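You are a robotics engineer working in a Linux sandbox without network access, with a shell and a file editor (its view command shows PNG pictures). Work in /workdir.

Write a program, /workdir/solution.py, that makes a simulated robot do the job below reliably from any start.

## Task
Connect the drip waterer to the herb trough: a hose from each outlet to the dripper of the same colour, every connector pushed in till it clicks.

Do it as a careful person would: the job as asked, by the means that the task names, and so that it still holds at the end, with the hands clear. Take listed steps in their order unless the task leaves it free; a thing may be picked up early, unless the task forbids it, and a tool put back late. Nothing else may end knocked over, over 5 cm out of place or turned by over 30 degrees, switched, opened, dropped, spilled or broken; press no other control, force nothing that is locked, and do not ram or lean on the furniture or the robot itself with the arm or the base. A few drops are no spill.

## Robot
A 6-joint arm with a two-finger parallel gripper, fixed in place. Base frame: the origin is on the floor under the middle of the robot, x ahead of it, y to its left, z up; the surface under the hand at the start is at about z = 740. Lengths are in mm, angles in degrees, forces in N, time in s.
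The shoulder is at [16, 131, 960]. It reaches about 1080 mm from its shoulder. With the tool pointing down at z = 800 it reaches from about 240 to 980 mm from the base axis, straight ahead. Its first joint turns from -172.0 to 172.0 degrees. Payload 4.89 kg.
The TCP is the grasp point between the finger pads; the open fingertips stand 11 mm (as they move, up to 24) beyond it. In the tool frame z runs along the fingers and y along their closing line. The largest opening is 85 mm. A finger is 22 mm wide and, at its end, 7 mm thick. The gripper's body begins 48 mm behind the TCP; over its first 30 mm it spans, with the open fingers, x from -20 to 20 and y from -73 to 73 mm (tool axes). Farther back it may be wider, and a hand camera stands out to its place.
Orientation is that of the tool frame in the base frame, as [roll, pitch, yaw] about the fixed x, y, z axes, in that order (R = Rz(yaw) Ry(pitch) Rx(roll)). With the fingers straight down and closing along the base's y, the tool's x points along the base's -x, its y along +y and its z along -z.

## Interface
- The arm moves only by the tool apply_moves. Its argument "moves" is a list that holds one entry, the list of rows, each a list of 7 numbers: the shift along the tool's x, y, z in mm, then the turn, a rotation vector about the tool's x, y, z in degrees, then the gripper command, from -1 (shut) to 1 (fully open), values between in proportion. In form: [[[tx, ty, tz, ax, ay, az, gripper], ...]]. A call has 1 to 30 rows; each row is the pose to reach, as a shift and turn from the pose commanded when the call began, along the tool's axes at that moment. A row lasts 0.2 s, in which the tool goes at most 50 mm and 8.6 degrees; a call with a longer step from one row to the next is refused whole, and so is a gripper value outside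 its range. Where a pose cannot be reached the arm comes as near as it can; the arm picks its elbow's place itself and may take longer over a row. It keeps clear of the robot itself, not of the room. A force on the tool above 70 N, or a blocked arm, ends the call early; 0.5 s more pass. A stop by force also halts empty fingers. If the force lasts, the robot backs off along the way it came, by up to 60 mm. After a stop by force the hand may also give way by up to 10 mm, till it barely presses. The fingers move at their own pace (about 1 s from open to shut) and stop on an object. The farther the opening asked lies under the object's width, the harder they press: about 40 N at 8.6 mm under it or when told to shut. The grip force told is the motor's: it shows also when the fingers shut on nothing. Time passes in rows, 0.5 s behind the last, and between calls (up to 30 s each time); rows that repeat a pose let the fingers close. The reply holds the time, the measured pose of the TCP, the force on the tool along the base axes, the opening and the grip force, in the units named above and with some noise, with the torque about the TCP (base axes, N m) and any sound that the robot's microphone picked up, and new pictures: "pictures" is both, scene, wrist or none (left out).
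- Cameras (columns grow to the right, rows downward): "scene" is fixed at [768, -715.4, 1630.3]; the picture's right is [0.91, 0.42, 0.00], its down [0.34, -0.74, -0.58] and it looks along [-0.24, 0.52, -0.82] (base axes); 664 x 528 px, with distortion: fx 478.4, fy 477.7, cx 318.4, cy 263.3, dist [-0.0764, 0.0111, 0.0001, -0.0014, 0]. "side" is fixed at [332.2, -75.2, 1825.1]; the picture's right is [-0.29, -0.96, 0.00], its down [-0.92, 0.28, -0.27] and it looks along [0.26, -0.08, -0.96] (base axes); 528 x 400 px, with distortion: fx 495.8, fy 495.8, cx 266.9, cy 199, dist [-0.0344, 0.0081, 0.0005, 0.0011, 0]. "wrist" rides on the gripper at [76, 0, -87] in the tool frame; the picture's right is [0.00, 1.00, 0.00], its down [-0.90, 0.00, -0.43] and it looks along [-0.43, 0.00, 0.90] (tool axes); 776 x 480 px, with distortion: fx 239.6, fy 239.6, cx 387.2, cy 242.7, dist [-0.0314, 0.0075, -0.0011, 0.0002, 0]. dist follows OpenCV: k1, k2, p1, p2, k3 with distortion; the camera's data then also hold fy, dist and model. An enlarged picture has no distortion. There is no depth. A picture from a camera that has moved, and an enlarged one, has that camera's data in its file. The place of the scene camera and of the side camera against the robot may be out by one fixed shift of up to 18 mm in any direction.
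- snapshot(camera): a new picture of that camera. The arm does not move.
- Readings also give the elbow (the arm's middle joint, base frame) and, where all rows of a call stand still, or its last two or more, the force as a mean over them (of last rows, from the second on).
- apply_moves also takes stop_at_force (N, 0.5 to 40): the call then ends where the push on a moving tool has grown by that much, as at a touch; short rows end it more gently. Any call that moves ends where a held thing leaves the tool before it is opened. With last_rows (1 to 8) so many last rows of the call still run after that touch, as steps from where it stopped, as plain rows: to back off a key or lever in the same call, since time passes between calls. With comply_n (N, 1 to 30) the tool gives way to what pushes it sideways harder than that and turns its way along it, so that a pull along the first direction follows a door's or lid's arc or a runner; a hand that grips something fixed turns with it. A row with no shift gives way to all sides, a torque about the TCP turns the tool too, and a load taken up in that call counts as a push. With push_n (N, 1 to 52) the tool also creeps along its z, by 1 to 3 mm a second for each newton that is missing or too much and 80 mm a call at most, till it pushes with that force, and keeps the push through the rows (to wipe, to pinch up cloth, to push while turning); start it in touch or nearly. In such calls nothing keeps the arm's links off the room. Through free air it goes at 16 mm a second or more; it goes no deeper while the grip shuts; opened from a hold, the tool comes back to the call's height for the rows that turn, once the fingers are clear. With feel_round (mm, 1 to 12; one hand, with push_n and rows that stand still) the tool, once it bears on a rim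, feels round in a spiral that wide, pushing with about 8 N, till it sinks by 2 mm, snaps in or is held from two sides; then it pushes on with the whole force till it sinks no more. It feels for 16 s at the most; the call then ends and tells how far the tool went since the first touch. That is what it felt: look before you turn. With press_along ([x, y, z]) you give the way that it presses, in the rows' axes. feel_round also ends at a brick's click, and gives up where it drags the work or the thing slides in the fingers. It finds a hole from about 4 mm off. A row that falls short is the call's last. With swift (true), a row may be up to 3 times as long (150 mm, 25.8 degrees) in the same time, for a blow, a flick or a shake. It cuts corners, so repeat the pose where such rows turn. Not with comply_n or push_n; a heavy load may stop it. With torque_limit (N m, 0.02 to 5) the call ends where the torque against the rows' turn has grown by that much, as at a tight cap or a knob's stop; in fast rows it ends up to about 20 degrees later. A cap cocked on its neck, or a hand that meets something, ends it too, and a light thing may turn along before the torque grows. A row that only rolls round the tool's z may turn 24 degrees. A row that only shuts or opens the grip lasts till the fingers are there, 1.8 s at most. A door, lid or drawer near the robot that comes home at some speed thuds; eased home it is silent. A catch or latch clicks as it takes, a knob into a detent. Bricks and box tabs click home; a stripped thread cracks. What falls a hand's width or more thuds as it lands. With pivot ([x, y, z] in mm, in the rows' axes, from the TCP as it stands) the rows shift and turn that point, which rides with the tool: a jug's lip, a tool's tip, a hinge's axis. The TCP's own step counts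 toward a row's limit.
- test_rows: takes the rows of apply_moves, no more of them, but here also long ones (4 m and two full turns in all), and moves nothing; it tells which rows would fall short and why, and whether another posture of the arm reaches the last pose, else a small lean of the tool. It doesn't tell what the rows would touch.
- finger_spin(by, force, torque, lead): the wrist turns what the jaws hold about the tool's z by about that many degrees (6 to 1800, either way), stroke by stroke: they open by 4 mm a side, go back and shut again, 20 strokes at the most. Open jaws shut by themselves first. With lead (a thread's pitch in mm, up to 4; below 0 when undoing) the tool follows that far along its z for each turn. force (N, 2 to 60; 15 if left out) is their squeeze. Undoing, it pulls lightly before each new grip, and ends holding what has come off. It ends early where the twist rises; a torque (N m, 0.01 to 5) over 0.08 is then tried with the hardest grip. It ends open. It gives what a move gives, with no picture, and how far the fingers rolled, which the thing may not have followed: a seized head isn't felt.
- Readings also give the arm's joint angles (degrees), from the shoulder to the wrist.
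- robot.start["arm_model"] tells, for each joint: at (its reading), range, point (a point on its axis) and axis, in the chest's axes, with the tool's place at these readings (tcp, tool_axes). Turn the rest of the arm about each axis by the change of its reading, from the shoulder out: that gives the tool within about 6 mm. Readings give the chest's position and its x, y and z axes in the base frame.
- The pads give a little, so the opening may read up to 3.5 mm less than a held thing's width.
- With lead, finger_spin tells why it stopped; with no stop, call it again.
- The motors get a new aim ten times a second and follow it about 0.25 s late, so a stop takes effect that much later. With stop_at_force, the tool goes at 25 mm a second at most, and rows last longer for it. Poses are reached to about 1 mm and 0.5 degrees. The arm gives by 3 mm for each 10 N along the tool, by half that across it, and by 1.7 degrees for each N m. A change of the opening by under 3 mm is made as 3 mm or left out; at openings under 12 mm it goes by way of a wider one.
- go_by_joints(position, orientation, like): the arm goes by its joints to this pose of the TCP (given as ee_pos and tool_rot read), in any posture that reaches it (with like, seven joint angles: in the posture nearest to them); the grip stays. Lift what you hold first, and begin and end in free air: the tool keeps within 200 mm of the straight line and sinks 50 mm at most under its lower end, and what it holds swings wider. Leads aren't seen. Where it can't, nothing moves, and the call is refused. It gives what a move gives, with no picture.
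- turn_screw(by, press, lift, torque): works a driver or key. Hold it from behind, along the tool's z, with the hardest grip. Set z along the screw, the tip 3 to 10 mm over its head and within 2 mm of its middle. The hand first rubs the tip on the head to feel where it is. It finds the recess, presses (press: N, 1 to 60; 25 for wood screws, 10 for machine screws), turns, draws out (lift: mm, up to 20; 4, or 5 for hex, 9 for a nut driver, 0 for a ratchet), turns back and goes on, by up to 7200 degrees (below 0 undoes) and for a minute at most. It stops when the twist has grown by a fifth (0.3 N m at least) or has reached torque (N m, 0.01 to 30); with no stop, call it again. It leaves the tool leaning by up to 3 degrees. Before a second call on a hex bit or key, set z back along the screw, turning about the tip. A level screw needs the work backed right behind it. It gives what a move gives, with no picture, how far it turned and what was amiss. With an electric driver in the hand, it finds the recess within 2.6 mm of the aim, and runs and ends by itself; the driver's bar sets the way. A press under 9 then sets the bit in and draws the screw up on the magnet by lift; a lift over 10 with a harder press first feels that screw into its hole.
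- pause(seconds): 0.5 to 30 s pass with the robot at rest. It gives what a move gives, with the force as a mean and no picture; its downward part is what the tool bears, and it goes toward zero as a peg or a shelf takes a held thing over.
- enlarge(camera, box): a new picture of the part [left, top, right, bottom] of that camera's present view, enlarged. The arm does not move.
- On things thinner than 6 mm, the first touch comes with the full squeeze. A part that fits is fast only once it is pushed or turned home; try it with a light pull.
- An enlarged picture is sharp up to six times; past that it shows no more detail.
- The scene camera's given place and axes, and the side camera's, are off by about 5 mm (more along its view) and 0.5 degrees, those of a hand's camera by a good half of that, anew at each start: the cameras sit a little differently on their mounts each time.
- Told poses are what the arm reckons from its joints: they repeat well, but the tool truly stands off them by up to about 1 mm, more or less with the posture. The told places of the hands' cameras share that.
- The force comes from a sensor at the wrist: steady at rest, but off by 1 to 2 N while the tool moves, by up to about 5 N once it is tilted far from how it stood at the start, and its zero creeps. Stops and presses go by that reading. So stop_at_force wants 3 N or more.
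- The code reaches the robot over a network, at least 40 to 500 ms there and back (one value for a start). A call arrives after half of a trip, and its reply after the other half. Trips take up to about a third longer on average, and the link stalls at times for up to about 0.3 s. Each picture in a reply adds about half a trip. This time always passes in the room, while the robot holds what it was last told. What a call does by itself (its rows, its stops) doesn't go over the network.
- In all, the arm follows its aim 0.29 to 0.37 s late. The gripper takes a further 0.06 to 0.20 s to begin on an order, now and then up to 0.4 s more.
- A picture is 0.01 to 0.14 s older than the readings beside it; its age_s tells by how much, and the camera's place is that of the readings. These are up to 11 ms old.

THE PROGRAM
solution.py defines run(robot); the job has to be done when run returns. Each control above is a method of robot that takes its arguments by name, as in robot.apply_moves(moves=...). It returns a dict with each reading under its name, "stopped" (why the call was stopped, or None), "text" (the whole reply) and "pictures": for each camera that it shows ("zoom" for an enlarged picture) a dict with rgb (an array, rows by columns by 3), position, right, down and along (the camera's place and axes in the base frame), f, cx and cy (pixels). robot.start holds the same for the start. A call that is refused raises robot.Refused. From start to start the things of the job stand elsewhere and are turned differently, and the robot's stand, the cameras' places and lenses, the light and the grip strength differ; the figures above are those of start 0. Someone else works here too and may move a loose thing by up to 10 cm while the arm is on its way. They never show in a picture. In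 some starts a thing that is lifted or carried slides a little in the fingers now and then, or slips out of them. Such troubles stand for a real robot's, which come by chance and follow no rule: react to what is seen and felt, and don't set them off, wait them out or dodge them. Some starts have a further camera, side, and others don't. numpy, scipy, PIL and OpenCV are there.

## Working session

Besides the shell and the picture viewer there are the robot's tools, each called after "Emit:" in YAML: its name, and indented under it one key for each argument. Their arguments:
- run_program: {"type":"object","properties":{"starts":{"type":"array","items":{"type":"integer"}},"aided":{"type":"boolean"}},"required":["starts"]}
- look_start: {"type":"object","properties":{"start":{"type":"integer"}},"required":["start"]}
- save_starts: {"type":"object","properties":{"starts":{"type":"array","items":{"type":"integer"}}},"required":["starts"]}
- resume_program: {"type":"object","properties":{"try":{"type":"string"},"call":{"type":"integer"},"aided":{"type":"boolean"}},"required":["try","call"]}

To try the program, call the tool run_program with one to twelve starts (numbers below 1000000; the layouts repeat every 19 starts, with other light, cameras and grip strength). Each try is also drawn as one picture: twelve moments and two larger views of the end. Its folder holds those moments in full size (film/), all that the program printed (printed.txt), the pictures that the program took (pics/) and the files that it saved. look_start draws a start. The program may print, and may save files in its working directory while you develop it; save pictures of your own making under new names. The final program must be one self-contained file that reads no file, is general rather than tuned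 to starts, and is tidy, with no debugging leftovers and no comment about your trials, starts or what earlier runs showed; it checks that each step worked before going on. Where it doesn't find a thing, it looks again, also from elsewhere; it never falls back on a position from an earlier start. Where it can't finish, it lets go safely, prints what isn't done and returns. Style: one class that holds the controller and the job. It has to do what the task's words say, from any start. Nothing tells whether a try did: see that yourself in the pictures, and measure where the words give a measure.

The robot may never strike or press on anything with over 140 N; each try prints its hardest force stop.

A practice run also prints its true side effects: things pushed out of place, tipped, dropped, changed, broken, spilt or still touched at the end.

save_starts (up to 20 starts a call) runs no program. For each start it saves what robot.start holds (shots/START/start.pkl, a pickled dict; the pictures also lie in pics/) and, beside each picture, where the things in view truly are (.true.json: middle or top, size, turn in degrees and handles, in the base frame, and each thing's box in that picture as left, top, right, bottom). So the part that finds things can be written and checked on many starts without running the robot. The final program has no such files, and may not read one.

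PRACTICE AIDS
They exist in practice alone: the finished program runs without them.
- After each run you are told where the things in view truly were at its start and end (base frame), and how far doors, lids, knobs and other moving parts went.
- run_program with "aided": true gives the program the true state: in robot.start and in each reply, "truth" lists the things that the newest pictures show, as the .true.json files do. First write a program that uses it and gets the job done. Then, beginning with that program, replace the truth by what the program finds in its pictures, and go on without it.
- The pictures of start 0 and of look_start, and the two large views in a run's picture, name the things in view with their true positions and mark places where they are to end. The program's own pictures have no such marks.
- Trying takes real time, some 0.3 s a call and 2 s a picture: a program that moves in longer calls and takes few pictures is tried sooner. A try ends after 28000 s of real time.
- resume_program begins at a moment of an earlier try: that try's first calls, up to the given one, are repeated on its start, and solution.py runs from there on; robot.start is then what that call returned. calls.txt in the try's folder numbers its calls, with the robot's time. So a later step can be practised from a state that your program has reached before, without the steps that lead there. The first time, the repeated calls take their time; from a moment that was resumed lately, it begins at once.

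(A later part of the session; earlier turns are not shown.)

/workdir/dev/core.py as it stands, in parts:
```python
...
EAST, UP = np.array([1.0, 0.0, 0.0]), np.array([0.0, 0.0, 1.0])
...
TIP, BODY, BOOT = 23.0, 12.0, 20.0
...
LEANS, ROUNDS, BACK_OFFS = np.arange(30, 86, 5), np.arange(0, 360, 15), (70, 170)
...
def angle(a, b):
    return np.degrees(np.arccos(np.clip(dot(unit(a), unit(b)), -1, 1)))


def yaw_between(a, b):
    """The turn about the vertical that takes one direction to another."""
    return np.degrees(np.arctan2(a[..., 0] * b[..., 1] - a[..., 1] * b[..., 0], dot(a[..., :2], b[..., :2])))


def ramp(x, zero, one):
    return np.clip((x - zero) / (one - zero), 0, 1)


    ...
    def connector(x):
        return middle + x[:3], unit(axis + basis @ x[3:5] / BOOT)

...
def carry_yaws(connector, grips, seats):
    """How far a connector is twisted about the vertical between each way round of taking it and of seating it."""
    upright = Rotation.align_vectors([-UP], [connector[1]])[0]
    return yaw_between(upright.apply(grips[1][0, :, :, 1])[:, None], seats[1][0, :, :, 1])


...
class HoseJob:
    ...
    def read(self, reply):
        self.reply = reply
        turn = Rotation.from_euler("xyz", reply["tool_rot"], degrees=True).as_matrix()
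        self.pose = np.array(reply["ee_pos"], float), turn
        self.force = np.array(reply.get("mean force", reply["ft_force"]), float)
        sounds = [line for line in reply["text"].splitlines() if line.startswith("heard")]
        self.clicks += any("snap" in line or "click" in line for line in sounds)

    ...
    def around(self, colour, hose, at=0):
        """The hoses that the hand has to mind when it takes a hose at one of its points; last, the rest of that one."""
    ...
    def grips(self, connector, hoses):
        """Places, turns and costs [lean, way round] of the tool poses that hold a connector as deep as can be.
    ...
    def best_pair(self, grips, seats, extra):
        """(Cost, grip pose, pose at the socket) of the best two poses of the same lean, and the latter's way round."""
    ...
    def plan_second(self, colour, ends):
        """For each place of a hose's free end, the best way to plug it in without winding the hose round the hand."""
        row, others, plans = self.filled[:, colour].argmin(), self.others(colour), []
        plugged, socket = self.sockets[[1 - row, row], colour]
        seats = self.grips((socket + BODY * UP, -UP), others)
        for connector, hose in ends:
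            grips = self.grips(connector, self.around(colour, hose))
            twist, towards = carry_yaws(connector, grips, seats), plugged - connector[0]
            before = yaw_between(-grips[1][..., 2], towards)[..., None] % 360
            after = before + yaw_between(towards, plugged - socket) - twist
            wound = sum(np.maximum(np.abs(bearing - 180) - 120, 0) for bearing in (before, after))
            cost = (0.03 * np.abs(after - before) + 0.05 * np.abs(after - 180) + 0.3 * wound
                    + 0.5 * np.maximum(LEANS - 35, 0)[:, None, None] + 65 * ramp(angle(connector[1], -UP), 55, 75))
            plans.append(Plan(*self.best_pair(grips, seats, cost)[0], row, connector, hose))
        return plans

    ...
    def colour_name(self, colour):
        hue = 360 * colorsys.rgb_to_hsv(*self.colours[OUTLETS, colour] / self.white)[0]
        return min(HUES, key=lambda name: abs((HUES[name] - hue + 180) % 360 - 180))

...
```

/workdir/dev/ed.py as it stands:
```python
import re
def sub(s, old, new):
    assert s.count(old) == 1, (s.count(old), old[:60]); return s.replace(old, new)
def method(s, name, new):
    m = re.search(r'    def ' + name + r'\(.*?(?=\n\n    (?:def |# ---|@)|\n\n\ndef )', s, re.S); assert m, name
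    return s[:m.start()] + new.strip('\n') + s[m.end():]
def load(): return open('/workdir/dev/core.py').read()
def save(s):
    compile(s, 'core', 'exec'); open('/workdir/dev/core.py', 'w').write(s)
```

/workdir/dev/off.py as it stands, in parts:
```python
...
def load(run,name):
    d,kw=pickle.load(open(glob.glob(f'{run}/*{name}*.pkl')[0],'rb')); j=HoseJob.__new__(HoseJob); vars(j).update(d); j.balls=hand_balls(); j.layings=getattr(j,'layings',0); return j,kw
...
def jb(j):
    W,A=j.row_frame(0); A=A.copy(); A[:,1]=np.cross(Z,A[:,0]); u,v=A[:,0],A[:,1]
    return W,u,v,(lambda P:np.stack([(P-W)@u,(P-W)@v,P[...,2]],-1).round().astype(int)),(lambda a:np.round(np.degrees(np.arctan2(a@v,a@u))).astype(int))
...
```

```bash
cd /workdir; cat > dev/t28.py <<'E'
# choices of second-end plans under other weights
exec(open('/workdir/dev/off.py').read())
V={'old':(1,.3,0),'A':(1.5,.12,.3),'B':(2,.12,.3),'C':(2,.2,.2)}
n=0
for f in sorted(glob.glob('runs/02[67]*/*_plan2.pkl')+glob.glob('runs/030*/*_plan2.pkl')):
    run=f.rsplit('/',1)[0]; j,kw=load(run,f.split('/')[-1][:-4]); c=kw['colour']; W,u,v,bo,hd=jb(j); connector,hose=kw['ends'][0]
    row,others=j.filled[:,c].argmin(),j.others(c); plugged,socket=j.sockets[[1-row,row],c]
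    seats=j.grips((socket+BODY*UP,-UP),others); grips=j.grips(connector,j.around(c,hose))
    twist,towards=carry_yaws(connector,grips,seats),plugged-connector[0]
    before=yaw_between(-grips[1][...,2],towards)[...,None]%360; after=before+yaw_between(towards,plugged-socket)-twist
    out=[]
    for k,(g,w,w2) in V.items():
        wound=sum(w*np.maximum(np.abs(b-180)-120,0)+w2*np.maximum(np.abs(b-180)-240,0) for b in (before,after))
        cost=0.03*np.abs(after-before)+0.05*np.abs(after-180)+wound+0.5*np.maximum(LEANS-35,0)[:,None,None]+65*ramp(angle(connector[1],-UP),55,75)+(g-1)*np.nan_to_num(grips[2],posinf=0)[...,None]
        (t,gp,sp),_=j.best_pair(grips,seats,cost); out.append((hd(gp[1][:,2]),hd(sp[1][:,2]),round(min(t,999))))
    n+=1; name=j.colour_name(c)
    if any(abs(o[0]-out[0][0])>25 or abs(o[1]-out[0][1])>25 or (o[2]>70)!=(out[0][2]>70) for o in out) or (name=='purple' and abs(out[0][0])>90):
        print(f[14:22],name,bo(connector[0])[:2],' '.join(f'{k}:g{o[0]}h{o[1]}c{o[2]}' for k,o in zip(V,out)),flush=True)
print(n)
E
time python3 dev/t28.py 2>&1 | cut -c1-140
```

```text
140/0321 purple [  45 -116] old:g136h-45c70 A:g136h-45c66 B:g136h-45c76 C:g136h-45c83
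140/0862 red [  5 117] old:g-134h-60c53 A:g-134h-60c66 B:g-134h-60c78 C:g-134h-60c78
140/0996 red [ 27 118] old:g-97h-45c94 A:g-97h-15c106 B:g-97h-15c119 C:g-97h-15c121
140/1117 green [221 203] old:g-88h75c55 A:g-88h75c58 B:g-98h-75c60 C:g-88h75c61
142/0262 purple [  26 -146] old:g25h-25c58 A:g25h-40c46 B:g59h-25c51 C:g59h-25c58
143/0256 purple [   2 -151] old:g145h-46c33 A:g16h-31c41 B:g16h-31c45 C:g145h-46c50
150/0256 purple [  -9 -150] old:g165h-42c29 A:g165h-42c39 B:g165h-42c48 C:g165h-42c48
153/0254 purple [   7 -152] old:g151h-44c49 A:g4h-29c37 B:g4h-29c40 C:g4h-29c48
158/0254 purple [   4 -152] old:g177h-33c33 A:g7h-33c39 B:g7h-33c42 C:g7h-33c50
159/0252 purple [  73 -104] old:g90h45c90 A:g92h-30c90 B:g92h-30c99 C:g90h45c105
159/0320 purple [  30 -116] old:g118h45c89 A:g118h45c97 B:g118h45c108 C:g118h45c109
159/0387 purple [  21 -115] old:g-161h0c999 A:g-161h0c999 B:g-161h0c999 C:g-161h0c999
159/0456 purple [  26 -120] old:g109h-30c66 A:g109h-45c51 B:g109h-45c56 C:g109h-45c64
159/0899 green [123 181] old:g-109h105c63 A:g-109h105c68 B:g-100h75c74 C:g-100h75c74
127
real	0m57.639s
user	0m57.447s
sys	0m0.223s
```

```bash
cd /workdir; cat > /tmp/e.py <<'E'
exec(open('/workdir/dev/ed.py').read()); s=load()
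s=sub(s,'''            wound = sum(np.maximum(np.abs(bearing - 180) - 120, 0) for bearing in (before, after))
            cost = (0.03 * np.abs(after - before) + 0.05 * np.abs(after - 180) + 0.3 * wound
''','''            wound = sum(np.interp(np.abs(bearing - 180), [120, 240, 720], [0, 12, 230]) for bearing in (before, after))
            cramped = 0.6 * grips[2][..., None]  # counts extra here, as a standing loop gives way at the least touch
            cost = (0.03 * np.abs(after - before) + 0.05 * np.abs(after - 180) + wound + cramped
''')
save(s)
E
python3 /tmp/e.py; awk 'length>120' dev/core.py
cat > /tmp/t.py <<'E'
exec(open('/workdir/dev/off.py').read())
out=[]
for f in sorted(glob.glob('runs/02[67]*/*_plan2.pkl')+glob.glob('runs/030*/*_plan2.pkl')):
    run=f.rsplit('/',1)[0]; j,kw=load(run,f.split('/')[-1][:-4]); c=kw['colour']; W,u,v,bo,hd=jb(j)
    p=j.plan_second(c,kw['ends'])[0]; assert not np.isnan(p.cost)
    if j.colour_name(c)=='purple': out.append(f"{f[14:17]}:g{hd(p.grip[1][:,2])}h{hd(p.seat[1][:,2])}c{p.cost:.0f}")
print(' '.join(out))
E
python3 /tmp/t.py && cp dev/core.py dev/core_v13.py && cp dev/core.py solution.py
```

```text
135:g11h-41c40 136:g19h-32c30 140:g32h0cinf 140:g136h-45c66 142:g59h-40c45 143:g16h-31c40 145:g31h-31c40 146:g16h-20c31 147:g24h-31c29 148:g22h-42c34 149:g15h-19c33 150:g165h-42c41 151:g23h-33c33 152:g16h-32c40 153:g4h-29c36 153:g44h-29c38 156:g15h-27c37 157:g21h-28c37 158:g7h-33c38 159:g92h-30c89 159:g118h45c98 159:g-161h0cinf 159:g109h-45c50 154:g4h-41c36 173:g20h-41c37 176:g27h-43c35 192:g17h-27c34
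```

Emit:
run_program:
  starts: [200,201,207,210,219,220,196,166,190,183,168,216]

```text
start 200: the program ran to its end; ended at 2784 s after 1315 calls; force stops 0; side effects: none; picture: runs/032_start200/film.png
truly, at the start (base frame, mm): drip hose middle [608.0, 222.0, 754.0]; hose connector middle [490.0, 239.0, 757.0], turned -89.0 degrees; hose connector middle [491.0, 199.0, 757.0], turned -89.0 degrees; drip hose middle [610.0, 142.0, 754.0]; hose connector middle [492.0, 159.0, 757.0], turned -89.0 degrees; hose connector middle [492.0, 119.0, 757.0], turned -89.0 degrees; drip hose middle [612.0, 62.0, 754.0]; hose connector middle [493.0, 79.0, 757.0], turned -89.0 degrees; hose connector middle [494.0, 39.0, 757.0], turned -89.0 degrees; drip hose middle [622.0, -403.0, 754.0]; hose connector middle [504.0, -386.0, 757.0], turned -89.0 degrees; hose connector middle [505.0, -426.0, 757.0], turned -89.0 degrees; drip hose middle [624.0, -493.0, 754.0]; hose connector middle [506.0, -476.0, 757.0], turned -89.0 degrees; hose connector middle [507.0, -516.0, 757.0], turned -89.0 degrees
truly, at the end (base frame, mm): drip hose middle [611.0, -93.0, 957.0]; hose connector middle [688.0, -92.0, 847.0], turned -155.0 degrees; hose connector middle [528.0, -86.0, 845.0], turned -106.0 degrees; drip hose middle [632.0, -120.0, 935.0]; hose connector middle [529.0, -165.0, 845.0], turned -88.0 degrees; hose connector middle [686.0, -22.0, 847.0], turned -90.0 degrees; drip hose middle [599.0, -222.0, 928.0]; hose connector middle [691.0, -232.0, 847.0], turned -154.0 degrees; hose connector middle [529.0, -126.0, 845.0], turned -130.0 degrees; drip hose middle [607.0, -150.0, 916.0]; hose connector middle [531.0, -245.0, 845.0],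 turned -98.0 degrees; hose connector middle [690.0, -162.0, 847.0], turned -106.0 degrees; drip hose middle [611.0, -251.0, 944.0]; hose connector middle [693.0, -301.0, 848.0], turned -76.0 degrees; hose connector middle [529.0, -206.0, 845.0], turned -76.0 degrees; herb trough middle [714.0, -161.0, 822.0], turned -89.0 degrees
Blue hose: a loose end had to be laid in a better place; looking again.
Blue hose: a loose end had to be laid in a better place; looking again.
Blue hose: a loose end had to be laid in a better place; looking again.
Blue hose: a loose end had to be laid in a better place; looking again.
Blue hose: a loose end had to be laid in a better place; looking again.
Blue hose: a loose end had to be laid in a better place; looking again.
Blue hose: a loose end had to be laid in a better place; looking again.
Blue hose: a loose end had to be laid in a better place; looking again.
Blue hose: a loose end had to be laid in a better place; looking again.
The red hose has clicked in at both ends.
The yellow hose has clicked in at both ends.
The green hose has clicked in at both ends.
The blue hose has clicked in at both ends.
The purple hose has clicked in at both ends, but was not seen all along.

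start 201: the program ran to its end; ended at 3151 s after 1577 calls; force stops 0; side effects: none; picture: runs/032_start201/film.png
truly, at the start (base frame, mm): drip hose middle [806.0, 242.0, 754.0]; hose connector middle [688.0, 266.0, 757.0], turned -92.0 degrees; hose connector middle [687.0, 226.0, 757.0], turned -92.0 degrees; drip hose middle [803.0, 162.0, 754.0]; hose connector middle [685.0, 186.0, 757.0], turned -92.0 degrees; hose connector middle [684.0, 146.0, 757.0], turned -92.0 degrees; drip hose middle [800.0, 82.0, 754.0]; hose connector middle [683.0, 106.0, 757.0], turned -92.0 degrees; hose connector middle [681.0, 66.0, 757.0], turned -92.0 degrees; drip hose middle [783.0, -383.0, 754.0]; hose connector middle [666.0, -358.0, 757.0], turned -92.0 degrees; hose connector middle [664.0, -398.0, 757.0], turned -92.0 degrees; drip hose middle [780.0, -472.0, 754.0]; hose connector middle [663.0, -448.0, 757.0], turned -92.0 degrees; hose connector middle [661.0, -488.0, 757.0], turned -92.0 degrees; drip waterer middle [703.0, -139.0, 792.0], turned -92.0 degrees
truly, at the end (base frame, mm): drip hose middle [784.0, -65.0, 912.0]; hose connector middle [867.0, -75.0, 847.0], turned -158.0 degrees; hose connector middle [708.0, -70.0, 845.0], turned -91.0 degrees; drip hose middle [792.0, -79.0, 932.0]; hose connector middle [706.0, -149.0, 845.0], turned -62.0 degrees; hose connector middle [869.0, -6.0, 847.0], turned -89.0 degrees; drip hose middle [799.0, -159.0, 935.0]; hose connector middle [862.0, -216.0, 847.0], turned -154.0 degrees; hose connector middle [707.0, -110.0, 845.0], turned 172.0 degrees; drip hose middle [778.0, -130.0, 914.0]; hose connector middle [705.0, -229.0, 846.0], turned -95.0 degrees; hose connector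 middle [864.0, -145.0, 847.0], turned -92.0 degrees; drip hose middle [782.0, -244.0, 951.0]; hose connector middle [859.0, -285.0, 847.0], turned -94.0 degrees; hose connector middle [706.0, -190.0, 845.0], turned -102.0 degrees; drip waterer middle [706.0, -150.0, 792.0], turned -91.0 degrees
Purple hose: a socket is covered or no longer where it was seen; looking again.
Purple hose: a loose end had to be laid in a better place; looking again.
Purple hose: a loose end had to be laid in a better place; looking again.
Purple hose: a loose end had to be laid in a better place; looking again.
Purple hose: a loose end had to be laid in a better place; looking again.
Purple hose: a loose end had to be laid in a better place; looking again.
Purple hose: a loose end had to be laid in a better place; looking again.
Purple hose: a connector is no longer where it was seen; looking again.
Purple hose: the fingers got no firm hold of a connector; looking again.
Purple hose: the fingers met something beside a hose; looking again.
Purple hose: a loose end had to be laid in a better place; looking again.
The purple hose has clicked in at both ends.
The blue hose has clicked in at both ends.
The green hose has clicked in at both ends.
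The yellow hose has clicked in at both ends.
The red hose has clicked in at both ends.

start 207: the program ran to its end; ended at 1371 s after 676 calls; force stops 0; side effects: none; picture: runs/032_start207/film.png
truly, at the start (base frame, mm): drip hose middle [564.0, -363.0, 754.0]; hose connector middle [501.0, -261.0, 757.0], turned -138.0 degrees; hose connector middle [471.0, -288.0, 757.0], turned -138.0 degrees; drip hose middle [505.0, -416.0, 754.0]; hose connector middle [441.0, -315.0, 757.0], turned -138.0 degrees; hose connector middle [411.0, -341.0, 757.0], turned -138.0 degrees; drip hose middle [445.0, -469.0, 754.0]; hose connector middle [381.0, -368.0, 757.0], turned -138.0 degrees; hose connector middle [351.0, -395.0, 757.0], turned -138.0 degrees; drip hose middle [98.0, -779.0, 754.0]; hose connector middle [34.0, -677.0, 757.0], turned -138.0 degrees; hose connector middle [4.0, -704.0, 757.0], turned -138.0 degrees; drip hose middle [31.0, -839.0, 754.0]; hose connector middle [-33.0, -737.0, 757.0], turned -138.0 degrees; hose connector middle [-63.0, -764.0, 757.0], turned -138.0 degrees
truly, at the end (base frame, mm): drip hose middle [325.0, -576.0, 955.0]; hose connector middle [378.0, -627.0, 847.0], turned 168.0 degrees; hose connector middle [279.0, -500.0, 845.0], turned -150.0 degrees; drip hose middle [326.0, -570.0, 946.0]; hose connector middle [221.0, -555.0, 845.0], turned -121.0 degrees; hose connector middle [430.0, -580.0, 847.0], turned -149.0 degrees; drip hose middle [254.0, -633.0, 951.0]; hose connector middle [273.0, -720.0, 847.0], turned 163.0 degrees; hose connector middle [250.0, -529.0, 845.0], turned 171.0 degrees; drip hose middle [266.0, -632.0, 952.0]; hose connector middle [163.0, -610.0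, 845.0], turned -171.0 degrees; hose connector middle [325.0, -673.0, 847.0], turned -47.0 degrees; drip hose middle [209.0, -674.0, 952.0]; hose connector middle [221.0, -766.0, 847.0], turned -153.0 degrees; hose connector middle [192.0, -582.0, 845.0], turned -170.0 degrees; drip waterer middle [221.0, -555.0, 792.0], turned -137.0 degrees
The red hose has clicked in at both ends.
The yellow hose has clicked in at both ends.
The green hose has clicked in at both ends.
The blue hose has clicked in at both ends.
The purple hose has clicked in at both ends.

start 210: the program ran to its end; ended at 1550 s after 674 calls; force stops 0; side effects: none; picture: runs/032_start210/film.png
truly, at the start (base frame, mm): drip hose middle [758.0, -204.0, 754.0]; hose connector middle [691.0, -104.0, 757.0], turned -136.0 degrees; hose connector middle [662.0, -132.0, 757.0], turned -136.0 degrees; drip hose middle [700.0, -259.0, 754.0]; hose connector middle [633.0, -159.0, 757.0], turned -136.0 degrees; hose connector middle [605.0, -187.0, 757.0], turned -136.0 degrees; drip hose middle [642.0, -314.0, 754.0]; hose connector middle [576.0, -214.0, 757.0], turned -136.0 degrees; hose connector middle [547.0, -242.0, 757.0], turned -136.0 degrees; drip hose middle [306.0, -634.0, 754.0]; hose connector middle [239.0, -535.0, 757.0], turned -136.0 degrees; hose connector middle [210.0, -562.0, 757.0], turned -136.0 degrees; drip hose middle [240.0, -696.0, 754.0]; hose connector middle [173.0, -597.0, 757.0], turned -136.0 degrees; hose connector middle [144.0, -624.0, 757.0], turned -136.0 degrees; drip waterer middle [418.0, -405.0, 792.0], turned -136.0 degrees
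truly, at the end (base frame, mm): drip hose middle [527.0, -417.0, 956.0]; hose connector middle [580.0, -473.0, 847.0], turned 161.0 degrees; hose connector middle [477.0, -351.0, 845.0], turned -151.0 degrees; drip hose middle [526.0, -428.0, 946.0]; hose connector middle [419.0, -405.0, 844.0], turned -86.0 degrees; hose connector middle [631.0, -425.0, 847.0], turned -150.0 degrees; drip hose middle [435.0, -491.0, 941.0]; hose connector middle [479.0, -569.0, 847.0], turned 162.0 degrees; hose connector middle [448.0, -379.0, 845.0], turned 166.0 degrees; drip hose middle [479.0, -446.0, 914.0]; hose connector middle [361.0, -460.0, 845.0], turned -146.0 degrees; hose connector middle [529.0, -522.0, 847.0], turned -158.0 degrees; drip hose middle [436.0, -515.0, 944.0]; hose connector middle [428.0, -618.0, 847.0], turned -136.0 degrees; hose connector middle [389.0, -433.0, 845.0], turned 173.0 degrees; drip waterer middle [419.0, -405.0, 792.0], turned -137.0 degrees
The red hose has clicked in at both ends.
The yellow hose has clicked in at both ends.
The green hose has clicked in at both ends.
The blue hose has clicked in at both ends.
The purple hose has clicked in at both ends.

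start 219: the program ran to its end; ended at 1656 s after 675 calls; force stops 0; side effects: none; picture: runs/032_start219/film.png
truly, at the start (base frame, mm): drip hose middle [608.0, 222.0, 754.0]; hose connector middle [490.0, 239.0, 757.0], turned -89.0 degrees; hose connector middle [491.0, 199.0, 757.0], turned -89.0 degrees; drip hose middle [610.0, 142.0, 754.0]; hose connector middle [492.0, 159.0, 757.0], turned -89.0 degrees; hose connector middle [492.0, 119.0, 757.0], turned -89.0 degrees; drip hose middle [612.0, 62.0, 754.0]; hose connector middle [493.0, 79.0, 757.0], turned -89.0 degrees; hose connector middle [494.0, 39.0, 757.0], turned -89.0 degrees; drip hose middle [622.0, -403.0, 754.0]; hose connector middle [504.0, -386.0, 757.0], turned -89.0 degrees; hose connector middle [505.0, -426.0, 757.0], turned -89.0 degrees; drip hose middle [624.0, -493.0, 754.0]; hose connector middle [506.0, -476.0, 757.0], turned -89.0 degrees; hose connector middle [507.0, -516.0, 757.0], turned -89.0 degrees
truly, at the end (base frame, mm): drip hose middle [608.0, -84.0, 955.0]; hose connector middle [687.0, -92.0, 847.0], turned -137.0 degrees; hose connector middle [527.0, -85.0, 845.0], turned -105.0 degrees; drip hose middle [628.0, -124.0, 934.0]; hose connector middle [528.0, -165.0, 845.0], turned -63.0 degrees; hose connector middle [686.0, -22.0, 847.0], turned -89.0 degrees; drip hose middle [627.0, -165.0, 938.0]; hose connector middle [690.0, -231.0, 847.0], turned -150.0 degrees; hose connector middle [528.0, -126.0, 845.0], turned 175.0 degrees; drip hose middle [605.0, -152.0, 923.0]; hose connector middle [531.0, -245.0, 845.0], turned -98.0 degrees; hose connector middle [689.0, -162.0, 847.0], turned -95.0 degrees; drip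 hose middle [611.0, -257.0, 951.0]; hose connector middle [692.0, -301.0, 847.0], turned -91.0 degrees; hose connector middle [530.0, -206.0, 845.0], turned -110.0 degrees; herb trough middle [713.0, -161.0, 822.0], turned -89.0 degrees
The red hose has clicked in at both ends.
The yellow hose has clicked in at both ends.
The green hose has clicked in at both ends.
The blue hose has clicked in at both ends.
The purple hose has clicked in at both ends.

start 220: the program ran to its end; ended at 1494 s after 695 calls; force stops 0; side effects: none; picture: runs/032_start220/film.png
truly, at the start (base frame, mm): drip hose middle [806.0, 242.0, 754.0]; hose connector middle [688.0, 266.0, 757.0], turned -92.0 degrees; hose connector middle [687.0, 226.0, 757.0], turned -92.0 degrees; drip hose middle [803.0, 162.0, 754.0]; hose connector middle [685.0, 186.0, 757.0], turned -92.0 degrees; hose connector middle [684.0, 146.0, 757.0], turned -92.0 degrees; drip hose middle [800.0, 82.0, 754.0]; hose connector middle [683.0, 106.0, 757.0], turned -92.0 degrees; hose connector middle [681.0, 66.0, 757.0], turned -92.0 degrees; drip hose middle [783.0, -383.0, 754.0]; hose connector middle [666.0, -358.0, 757.0], turned -92.0 degrees; hose connector middle [664.0, -398.0, 757.0], turned -92.0 degrees; drip hose middle [780.0, -472.0, 754.0]; hose connector middle [663.0, -448.0, 757.0], turned -92.0 degrees; hose connector middle [661.0, -488.0, 757.0], turned -92.0 degrees; drip waterer middle [703.0, -139.0, 792.0], turned -92.0 degrees
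truly, at the end (base frame, mm): drip hose middle [789.0, -70.0, 956.0]; hose connector middle [866.0, -76.0, 847.0], turned -153.0 degrees; hose connector middle [706.0, -60.0, 845.0], turned -91.0 degrees; drip hose middle [806.0, -99.0, 936.0]; hose connector middle [703.0, -140.0, 845.0], turned -59.0 degrees; hose connector middle [869.0, -6.0, 847.0], turned -105.0 degrees; drip hose middle [775.0, -191.0, 939.0]; hose connector middle [861.0, -215.0, 847.0], turned -152.0 degrees; hose connector middle [705.0, -101.0, 845.0], turned -145.0 degrees; drip hose middle [776.0, -126.0, 912.0]; hose connector middle [700.0, -220.0, 845.0], turned -101.0 degrees; hose connector middle [864.0, -146.0, 847.0], turned -110.0 degrees; drip hose middle [792.0, -209.0, 945.0]; hose connector middle [858.0, -285.0, 847.0], turned -91.0 degrees; hose connector middle [701.0, -180.0, 845.0], turned -106.0 degrees; drip waterer middle [703.0, -140.0, 792.0], turned -92.0 degrees
The purple hose has clicked in at both ends, but was not seen all along.
The blue hose has clicked in at both ends.
The green hose has clicked in at both ends.
The yellow hose has clicked in at both ends.
The red hose has clicked in at both ends.

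start 196: the program ran to its end; ended at 1519 s after 677 calls; force stops 0; side effects: none; picture: runs/032_start196/film.png
truly, at the start (base frame, mm): drip hose middle [611.0, 348.0, 754.0]; hose connector middle [492.0, 362.0, 757.0], turned -87.0 degrees; hose connector middle [494.0, 322.0, 757.0], turned -88.0 degrees; drip hose middle [614.0, 268.0, 754.0]; hose connector middle [495.0, 282.0, 757.0], turned -87.0 degrees; hose connector middle [497.0, 242.0, 757.0], turned -88.0 degrees; drip hose middle [618.0, 188.0, 754.0]; hose connector middle [499.0, 203.0, 757.0], turned -87.0 degrees; hose connector middle [501.0, 163.0, 757.0], turned -88.0 degrees; drip hose middle [638.0, -277.0, 754.0]; hose connector middle [519.0, -262.0, 757.0], turned -87.0 degrees; hose connector middle [521.0, -302.0, 757.0], turned -88.0 degrees; drip hose middle [642.0, -367.0, 754.0]; hose connector middle [523.0, -352.0, 757.0], turned -87.0 degrees; hose connector middle [525.0, -392.0, 757.0], turned -88.0 degrees; drip waterer middle [539.0, -41.0, 792.0], turned -88.0 degrees
truly, at the end (base frame, mm): drip hose middle [618.0, 37.0, 953.0]; hose connector middle [697.0, 36.0, 847.0], turned -167.0 degrees; hose connector middle [536.0, 39.0, 845.0], turned -91.0 degrees; drip hose middle [641.0, 4.0, 933.0]; hose connector middle [539.0, -41.0, 845.0], turned -70.0 degrees; hose connector middle [694.0, 105.0, 847.0], turned -89.0 degrees; drip hose middle [611.0, -92.0, 931.0]; hose connector middle [703.0, -104.0, 847.0], turned -153.0 degrees; hose connector middle [539.0, -2.0, 845.0], turned -117.0 degrees; drip hose middle [611.0, -24.0, 910.0]; hose connector middle [543.0, -121.0, 845.0], turned -101.0 degrees; hose connector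 middle [700.0, -35.0, 847.0], turned -118.0 degrees; drip hose middle [634.0, -107.0, 946.0]; hose connector middle [706.0, -174.0, 847.0], turned -75.0 degrees; hose connector middle [541.0, -81.0, 845.0], turned -165.0 degrees; herb trough middle [724.0, -33.0, 822.0], turned -88.0 degrees
The purple hose has clicked in at both ends, but was not seen all along.
The blue hose has clicked in at both ends.
The green hose has clicked in at both ends.
The yellow hose has clicked in at both ends.
The red hose has clicked in at both ends.

start 166: the program ran to its end; ended at 1427 s after 685 calls; force stops 0; side effects: none; picture: runs/032_start166/film.png
truly, at the start (base frame, mm): drip hose middle [367.0, 609.0, 754.0]; hose connector middle [269.0, 539.0, 757.0], turned -45.0 degrees; hose connector middle [298.0, 511.0, 757.0], turned -45.0 degrees; drip hose middle [424.0, 553.0, 754.0]; hose connector middle [326.0, 483.0, 757.0], turned -45.0 degrees; hose connector middle [355.0, 455.0, 757.0], turned -45.0 degrees; drip hose middle [481.0, 497.0, 754.0]; hose connector middle [383.0, 427.0, 757.0], turned -45.0 degrees; hose connector middle [412.0, 399.0, 757.0], turned -45.0 degrees; drip hose middle [812.0, 171.0, 754.0]; hose connector middle [715.0, 101.0, 757.0], turned -45.0 degrees; hose connector middle [743.0, 73.0, 757.0], turned -45.0 degrees; drip hose middle [876.0, 108.0, 754.0]; hose connector middle [779.0, 37.0, 757.0], turned -45.0 degrees; hose connector middle [807.0, 9.0, 757.0], turned -45.0 degrees; drip waterer middle [579.0, 276.0, 792.0], turned -45.0 degrees
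truly, at the end (base frame, mm): drip hose middle [586.0, 389.0, 957.0]; hose connector middle [642.0, 440.0, 847.0], turned -110.0 degrees; hose connector middle [523.0, 332.0, 845.0], turned -45.0 degrees; drip hose middle [615.0, 381.0, 941.0]; hose connector middle [580.0, 276.0, 845.0], turned -10.0 degrees; hose connector middle [593.0, 489.0, 847.0], turned -46.0 degrees; drip hose middle [642.0, 347.0, 941.0]; hose connector middle [741.0, 342.0, 847.0], turned -105.0 degrees; hose connector middle [552.0, 304.0, 845.0], turned -149.0 degrees; drip hose middle [625.0, 336.0, 923.0]; hose connector middle [637.0, 220.0, 845.0], turned -54.0 degrees; hose connector middle [693.0, 390.0, 847.0], turned -53.0 degrees; drip hose middle [703.0, 267.0, 950.0]; hose connector middle [791.0, 292.0, 847.0], turned -47.0 degrees; hose connector middle [608.0, 248.0, 845.0], turned -56.0 degrees; herb trough middle [709.0, 408.0, 822.0], turned -45.0 degrees
The purple hose has clicked in at both ends.
The blue hose has clicked in at both ends.
The green hose has clicked in at both ends.
The yellow hose has clicked in at both ends.
The red hose has clicked in at both ends.

start 190: the program ran to its end; ended at 1561 s after 774 calls; force stops 0; side effects: none; picture: runs/032_start190/film.png
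truly, at the start (base frame, mm): drip hose middle [630.0, 144.0, 754.0]; hose connector middle [511.0, 161.0, 757.0], turned -88.0 degrees; hose connector middle [513.0, 121.0, 757.0], turned -88.0 degrees; drip hose middle [632.0, 64.0, 754.0]; hose connector middle [514.0, 81.0, 757.0], turned -88.0 degrees; hose connector middle [515.0, 41.0, 757.0], turned -88.0 degrees; drip hose middle [634.0, -16.0, 754.0]; hose connector middle [516.0, 1.0, 757.0], turned -88.0 degrees; hose connector middle [517.0, -39.0, 757.0], turned -88.0 degrees; drip hose middle [647.0, -481.0, 754.0]; hose connector middle [528.0, -464.0, 757.0], turned -88.0 degrees; hose connector middle [530.0, -504.0, 757.0], turned -88.0 degrees; drip hose middle [650.0, -571.0, 754.0]; hose connector middle [531.0, -554.0, 757.0], turned -88.0 degrees; hose connector middle [532.0, -594.0, 757.0], turned -88.0 degrees; drip waterer middle [552.0, -243.0, 792.0], turned -88.0 degrees
truly, at the end (base frame, mm): drip hose middle [634.0, -172.0, 957.0]; hose connector middle [711.0, -169.0, 847.0], turned -163.0 degrees; hose connector middle [551.0, -164.0, 845.0], turned -92.0 degrees; drip hose middle [652.0, -197.0, 938.0]; hose connector middle [552.0, -243.0, 845.0], turned -89.0 degrees; hose connector middle [709.0, -100.0, 847.0], turned -89.0 degrees; drip hose middle [643.0, -256.0, 941.0]; hose connector middle [715.0, -309.0, 847.0], turned -150.0 degrees; hose connector middle [552.0, -204.0, 845.0], turned 179.0 degrees; drip hose middle [629.0, -228.0, 919.0]; hose connector middle [555.0, -323.0, 845.0], turned -101.0 degrees; hose connector middle [713.0, -239.0, 847.0], turned -112.0 degrees; drip hose middle [647.0, -307.0, 945.0]; hose connector middle [716.0, -378.0,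 847.0], turned -89.0 degrees; hose connector middle [553.0, -284.0, 845.0], turned -105.0 degrees; drip waterer middle [552.0, -243.0, 792.0], turned -88.0 degrees
Blue hose: a connector is no longer where it was seen; looking again.
The purple hose has clicked in at both ends.
The blue hose has clicked in at both ends.
The green hose has clicked in at both ends, but was not seen all along.
The yellow hose has clicked in at both ends.
The red hose has clicked in at both ends.

start 183: the program ran to its end; ended at 1558 s after 689 calls; force stops 0; side effects: none; picture: runs/032_start183/film.png
truly, at the start (base frame, mm): drip hose middle [645.0, 482.0, 754.0]; hose connector middle [527.0, 500.0, 757.0], turned -89.0 degrees; hose connector middle [527.0, 460.0, 757.0], turned -89.0 degrees; drip hose middle [647.0, 402.0, 754.0]; hose connector middle [528.0, 420.0, 757.0], turned -89.0 degrees; hose connector middle [529.0, 380.0, 757.0], turned -89.0 degrees; drip hose middle [648.0, 322.0, 754.0]; hose connector middle [530.0, 340.0, 757.0], turned -89.0 degrees; hose connector middle [531.0, 300.0, 757.0], turned -89.0 degrees; drip hose middle [658.0, -142.0, 754.0]; hose connector middle [539.0, -125.0, 757.0], turned -89.0 degrees; hose connector middle [540.0, -165.0, 757.0], turned -89.0 degrees; drip hose middle [659.0, -232.0, 754.0]; hose connector middle [541.0, -215.0, 757.0], turned -89.0 degrees; hose connector middle [542.0, -255.0, 757.0], turned -89.0 degrees
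truly, at the end (base frame, mm): drip hose middle [646.0, 168.0, 956.0]; hose connector middle [724.0, 169.0, 847.0], turned -169.0 degrees; hose connector middle [564.0, 175.0, 845.0], turned -92.0 degrees; drip hose middle [666.0, 140.0, 934.0]; hose connector middle [565.0, 96.0, 845.0], turned -65.0 degrees; hose connector middle [722.0, 239.0, 847.0], turned -91.0 degrees; drip hose middle [634.0, 42.0, 931.0]; hose connector middle [726.0, 29.0, 847.0], turned -153.0 degrees; hose connector middle [565.0, 135.0, 845.0], turned -119.0 degrees; drip hose middle [642.0, 112.0, 916.0]; hose connector middle [567.0, 16.0, 845.0], turned -84.0 degrees; hose connector middle [725.0, 99.0, 847.0], turned -95.0 degrees; drip hose middle [654.0, 23.0, 948.0]; hose connector middle [728.0, -41.0, 847.0], turned -76.0 degrees; hose connector middle [566.0, 55.0, 845.0], turned -162.0 degrees; herb trough middle [749.0, 99.0, 822.0], turned -89.0 degrees
The red hose has clicked in at both ends.
The yellow hose has clicked in at both ends.
The green hose has clicked in at both ends.
The blue hose has clicked in at both ends.
The purple hose has clicked in at both ends.

start 168: the program ran to its end; ended at 1764 s after 767 calls; force stops 0; side effects: none; picture: runs/032_start168/film.png
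truly, at the start (base frame, mm): drip hose middle [821.0, -119.0, 754.0]; hose connector middle [746.0, -25.0, 757.0], turned -131.0 degrees; hose connector middle [720.0, -55.0, 757.0], turned -132.0 degrees; drip hose middle [768.0, -178.0, 754.0]; hose connector middle [693.0, -85.0, 757.0], turned -131.0 degrees; hose connector middle [667.0, -115.0, 757.0], turned -132.0 degrees; drip hose middle [715.0, -238.0, 754.0]; hose connector middle [640.0, -145.0, 757.0], turned -131.0 degrees; hose connector middle [614.0, -175.0, 757.0], turned -132.0 degrees; drip hose middle [407.0, -587.0, 754.0]; hose connector middle [332.0, -493.0, 757.0], turned -131.0 degrees; hose connector middle [305.0, -523.0, 757.0], turned -132.0 degrees; drip hose middle [348.0, -654.0, 754.0]; hose connector middle [272.0, -561.0, 757.0], turned -131.0 degrees; hose connector middle [246.0, -591.0, 757.0], turned -132.0 degrees; drip waterer middle [500.0, -348.0, 792.0], turned -131.0 degrees
truly, at the end (base frame, mm): drip hose middle [610.0, -352.0, 956.0]; hose connector middle [667.0, -402.0, 847.0], turned 167.0 degrees; hose connector middle [553.0, -289.0, 845.0], turned -136.0 degrees; drip hose middle [607.0, -380.0, 939.0]; hose connector middle [500.0, -349.0, 844.0], turned -116.0 degrees; hose connector middle [713.0, -350.0, 847.0], turned -132.0 degrees; drip hose middle [514.0, -435.0, 932.0]; hose connector middle [574.0, -507.0, 847.0], turned 160.0 degrees; hose connector middle [527.0, -320.0, 845.0], turned -164.0 degrees; drip hose middle [568.0, -387.0, 911.0]; hose connector middle [448.0, -408.0, 845.0], turned -131.0 degrees; hose connector middle [621.0, -455.0, 847.0], turned -143.0 degrees; drip hose middle [509.0, -466.0, 950.0]; hose connector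 middle [528.0, -559.0, 847.0], turned -122.0 degrees; hose connector middle [474.0, -379.0, 845.0], turned 164.0 degrees
Green hose: a connector has turned too far in the fingers; looking again.
The purple hose has clicked in at both ends.
The blue hose has clicked in at both ends.
The green hose has clicked in at both ends.
The yellow hose has clicked in at both ends.
The red hose has clicked in at both ends.

start 216: the program ran to its end; ended at 2531 s after 1104 calls; force stops 0; side effects: none; picture: runs/032_start216/film.png
truly, at the start (base frame, mm): drip hose middle [483.0, 441.0, 754.0]; hose connector middle [365.0, 460.0, 757.0], turned -90.0 degrees; hose connector middle [365.0, 420.0, 757.0], turned -90.0 degrees; drip hose middle [483.0, 361.0, 754.0]; hose connector middle [365.0, 380.0, 757.0], turned -90.0 degrees; hose connector middle [365.0, 340.0, 757.0], turned -90.0 degrees; drip hose middle [484.0, 281.0, 754.0]; hose connector middle [365.0, 300.0, 757.0], turned -90.0 degrees; hose connector middle [366.0, 260.0, 757.0], turned -90.0 degrees; drip hose middle [486.0, -184.0, 754.0]; hose connector middle [367.0, -165.0, 757.0], turned -90.0 degrees; hose connector middle [367.0, -205.0, 757.0], turned -90.0 degrees; drip hose middle [486.0, -274.0, 754.0]; hose connector middle [368.0, -255.0, 757.0], turned -90.0 degrees; hose connector middle [368.0, -295.0, 757.0], turned -90.0 degrees; drip waterer middle [396.0, 55.0, 792.0], turned -90.0 degrees
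truly, at the end (base frame, mm): drip hose middle [478.0, 121.0, 957.0]; hose connector middle [556.0, 126.0, 847.0], turned -148.0 degrees; hose connector middle [396.0, 135.0, 845.0], turned -135.0 degrees; drip hose middle [483.0, 119.0, 947.0]; hose connector middle [396.0, 55.0, 845.0], turned 5.0 degrees; hose connector middle [556.0, 196.0, 847.0], turned -90.0 degrees; drip hose middle [487.0, 48.0, 953.0]; hose connector middle [557.0, -14.0, 847.0], turned -155.0 degrees; hose connector middle [397.0, 95.0, 845.0], turned 152.0 degrees; drip hose middle [459.0, 63.0, 891.0]; hose connector middle [396.0, -26.0, 845.0], turned -35.0 degrees; hose connector middle [556.0, 56.0, 847.0], turned -118.0 degrees; drip hose middle [479.0, -41.0, 943.0]; hose connector middle [557.0, -84.0, 847.0], turned -90.0 degrees; hose connector middle [397.0, 13.0, 845.0], turned -6.0 degrees; herb trough middle [581.0, 56.0, 822.0], turned -90.0 degrees
Purple hose: a loose end had to be laid in a better place; looking again.
Purple hose: a loose end had to be laid in a better place; looking again.
Purple hose: the fingers met something beside a hose; looking again.
Purple hose: a loose end had to be laid in a better place; looking again.
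Purple hose: the fingers met something beside a hose; looking again.
Purple hose: a loose end had to be laid in a better place; looking again.
The red hose has clicked in at both ends.
The yellow hose has clicked in at both ends.
The green hose has clicked in at both ends.
The blue hose has clicked in at both ends.
The purple hose has clicked in at both ends.
```

```bash
cd /workdir && cmp solution.py dev/core_v13.py && echo same && python3 -m py_compile solution.py && wc -l solution.py && grep -nE "open\(|truth|\.save|imwrite|pickle|start [0-9]|trial|TODO" solution.py; ls runs | tail -15; ls runs/032_start201
```

```text
same
1442 solution.py
031_start195
031_start197
031_start211
032_start166
032_start168
032_start183
032_start190
032_start196
032_start200
032_start201
032_start207
032_start210
032_start216
032_start219
032_start220
calls.txt
film
film.png
pics
printed.txt
solution.py
```

View /workdir/runs/032_start201/film.png

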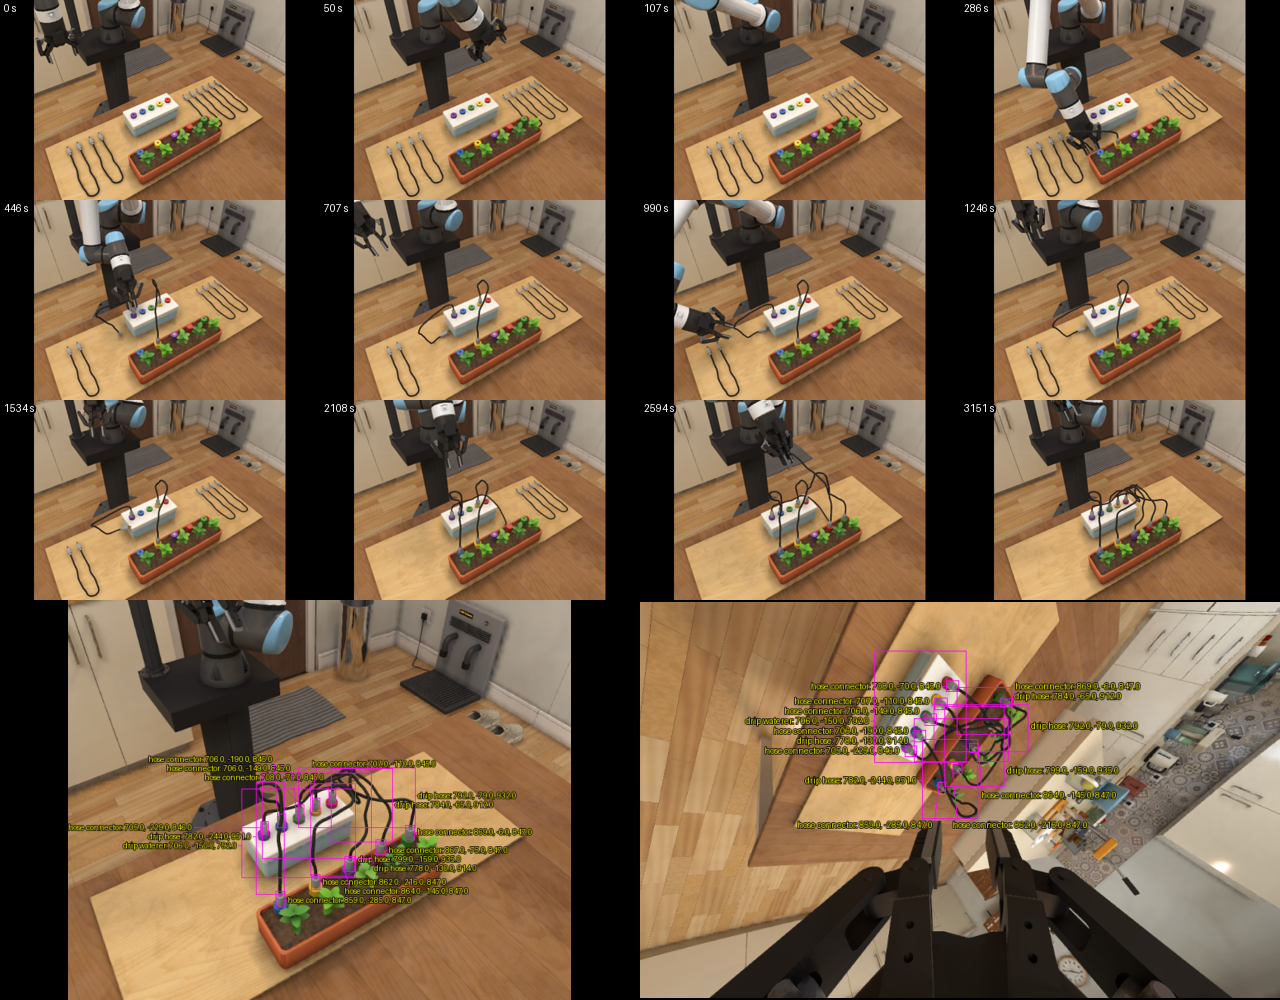

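```bash
cd /workdir && for d in runs/032_*; do echo "== $d $(cmp -s $d/solution.py solution.py && echo same-file)"; cat $d/printed.txt | cut -c1-170 | tail -25; done
```

```text
== runs/032_start166 same-file
The purple hose has clicked in at both ends.
The blue hose has clicked in at both ends.
The green hose has clicked in at both ends.
The yellow hose has clicked in at both ends.
The red hose has clicked in at both ends.
== runs/032_start168 same-file
Green hose: a connector has turned too far in the fingers; looking again.
The purple hose has clicked in at both ends.
The blue hose has clicked in at both ends.
The green hose has clicked in at both ends.
The yellow hose has clicked in at both ends.
The red hose has clicked in at both ends.
== runs/032_start183 same-file
The red hose has clicked in at both ends.
The yellow hose has clicked in at both ends.
The green hose has clicked in at both ends.
The blue hose has clicked in at both ends.
The purple hose has clicked in at both ends.
== runs/032_start190 same-file
Blue hose: a connector is no longer where it was seen; looking again.
The purple hose has clicked in at both ends.
The blue hose has clicked in at both ends.
The green hose has clicked in at both ends, but was not seen all along.
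The yellow hose has clicked in at both ends.
The red hose has clicked in at both ends.
== runs/032_start196 same-file
The purple hose has clicked in at both ends, but was not seen all along.
The blue hose has clicked in at both ends.
The green hose has clicked in at both ends.
The yellow hose has clicked in at both ends.
The red hose has clicked in at both ends.
== runs/032_start200 same-file
Blue hose: a loose end had to be laid in a better place; looking again.
Blue hose: a loose end had to be laid in a better place; looking again.
Blue hose: a loose end had to be laid in a better place; looking again.
Blue hose: a loose end had to be laid in a better place; looking again.
Blue hose: a loose end had to be laid in a better place; looking again.
Blue hose: a loose end had to be laid in a better place; looking again.
Blue hose: a loose end had to be laid in a better place; looking again.
Blue hose: a loose end had to be laid in a better place; looking again.
Blue hose: a loose end had to be laid in a better place; looking again.
The red hose has clicked in at both ends.
The yellow hose has clicked in at both ends.
The green hose has clicked in at both ends.
The blue hose has clicked in at both ends.
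The purple hose has clicked in at both ends, but was not seen all along.
== runs/032_start201 same-file
Purple hose: a socket is covered or no longer where it was seen; looking again.
Purple hose: a loose end had to be laid in a better place; looking again.
Purple hose: a loose end had to be laid in a better place; looking again.
Purple hose: a loose end had to be laid in a better place; looking again.
Purple hose: a loose end had to be laid in a better place; looking again.
Purple hose: a loose end had to be laid in a better place; looking again.
Purple hose: a loose end had to be laid in a better place; looking again.
Purple hose: a connector is no longer where it was seen; looking again.
Purple hose: the fingers got no firm hold of a connector; looking again.
Purple hose: the fingers met something beside a hose; looking again.
Purple hose: a loose end had to be laid in a better place; looking again.
The purple hose has clicked in at both ends.
The blue hose has clicked in at both ends.
The green hose has clicked in at both ends.
The yellow hose has clicked in at both ends.
The red hose has clicked in at both ends.
== runs/032_start207 same-file
The red hose has clicked in at both ends.
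The yellow hose has clicked in at both ends.
The green hose has clicked in at both ends.
The blue hose has clicked in at both ends.
The purple hose has clicked in at both ends.
== runs/032_start210 same-file
The red hose has clicked in at both ends.
The yellow hose has clicked in at both ends.
The green hose has clicked in at both ends.
The blue hose has clicked in at both ends.
The purple hose has clicked in at both ends.
== runs/032_start216 same-file
Purple hose: a loose end had to be laid in a better place; looking again.
Purple hose: a loose end had to be laid in a better place; looking again.
Purple hose: the fingers met something beside a hose; looking again.
Purple hose: a loose end had to be laid in a better place; looking again.
Purple hose: the fingers met something beside a hose; looking again.
Purple hose: a loose end had to be laid in a better place; looking again.
The red hose has clicked in at both ends.
The yellow hose has clicked in at both ends.
The green hose has clicked in at both ends.
The blue hose has clicked in at both ends.
The purple hose has clicked in at both ends.
== runs/032_start219 same-file
The red hose has clicked in at both ends.
The yellow hose has clicked in at both ends.
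The green hose has clicked in at both ends.
The blue hose has clicked in at both ends.
The purple hose has clicked in at both ends.
== runs/032_start220 same-file
The purple hose has clicked in at both ends, but was not seen all along.
The blue hose has clicked in at both ends.
The green hose has clicked in at both ends.
The yellow hose has clicked in at both ends.
The red hose has clicked in at both ends.
```

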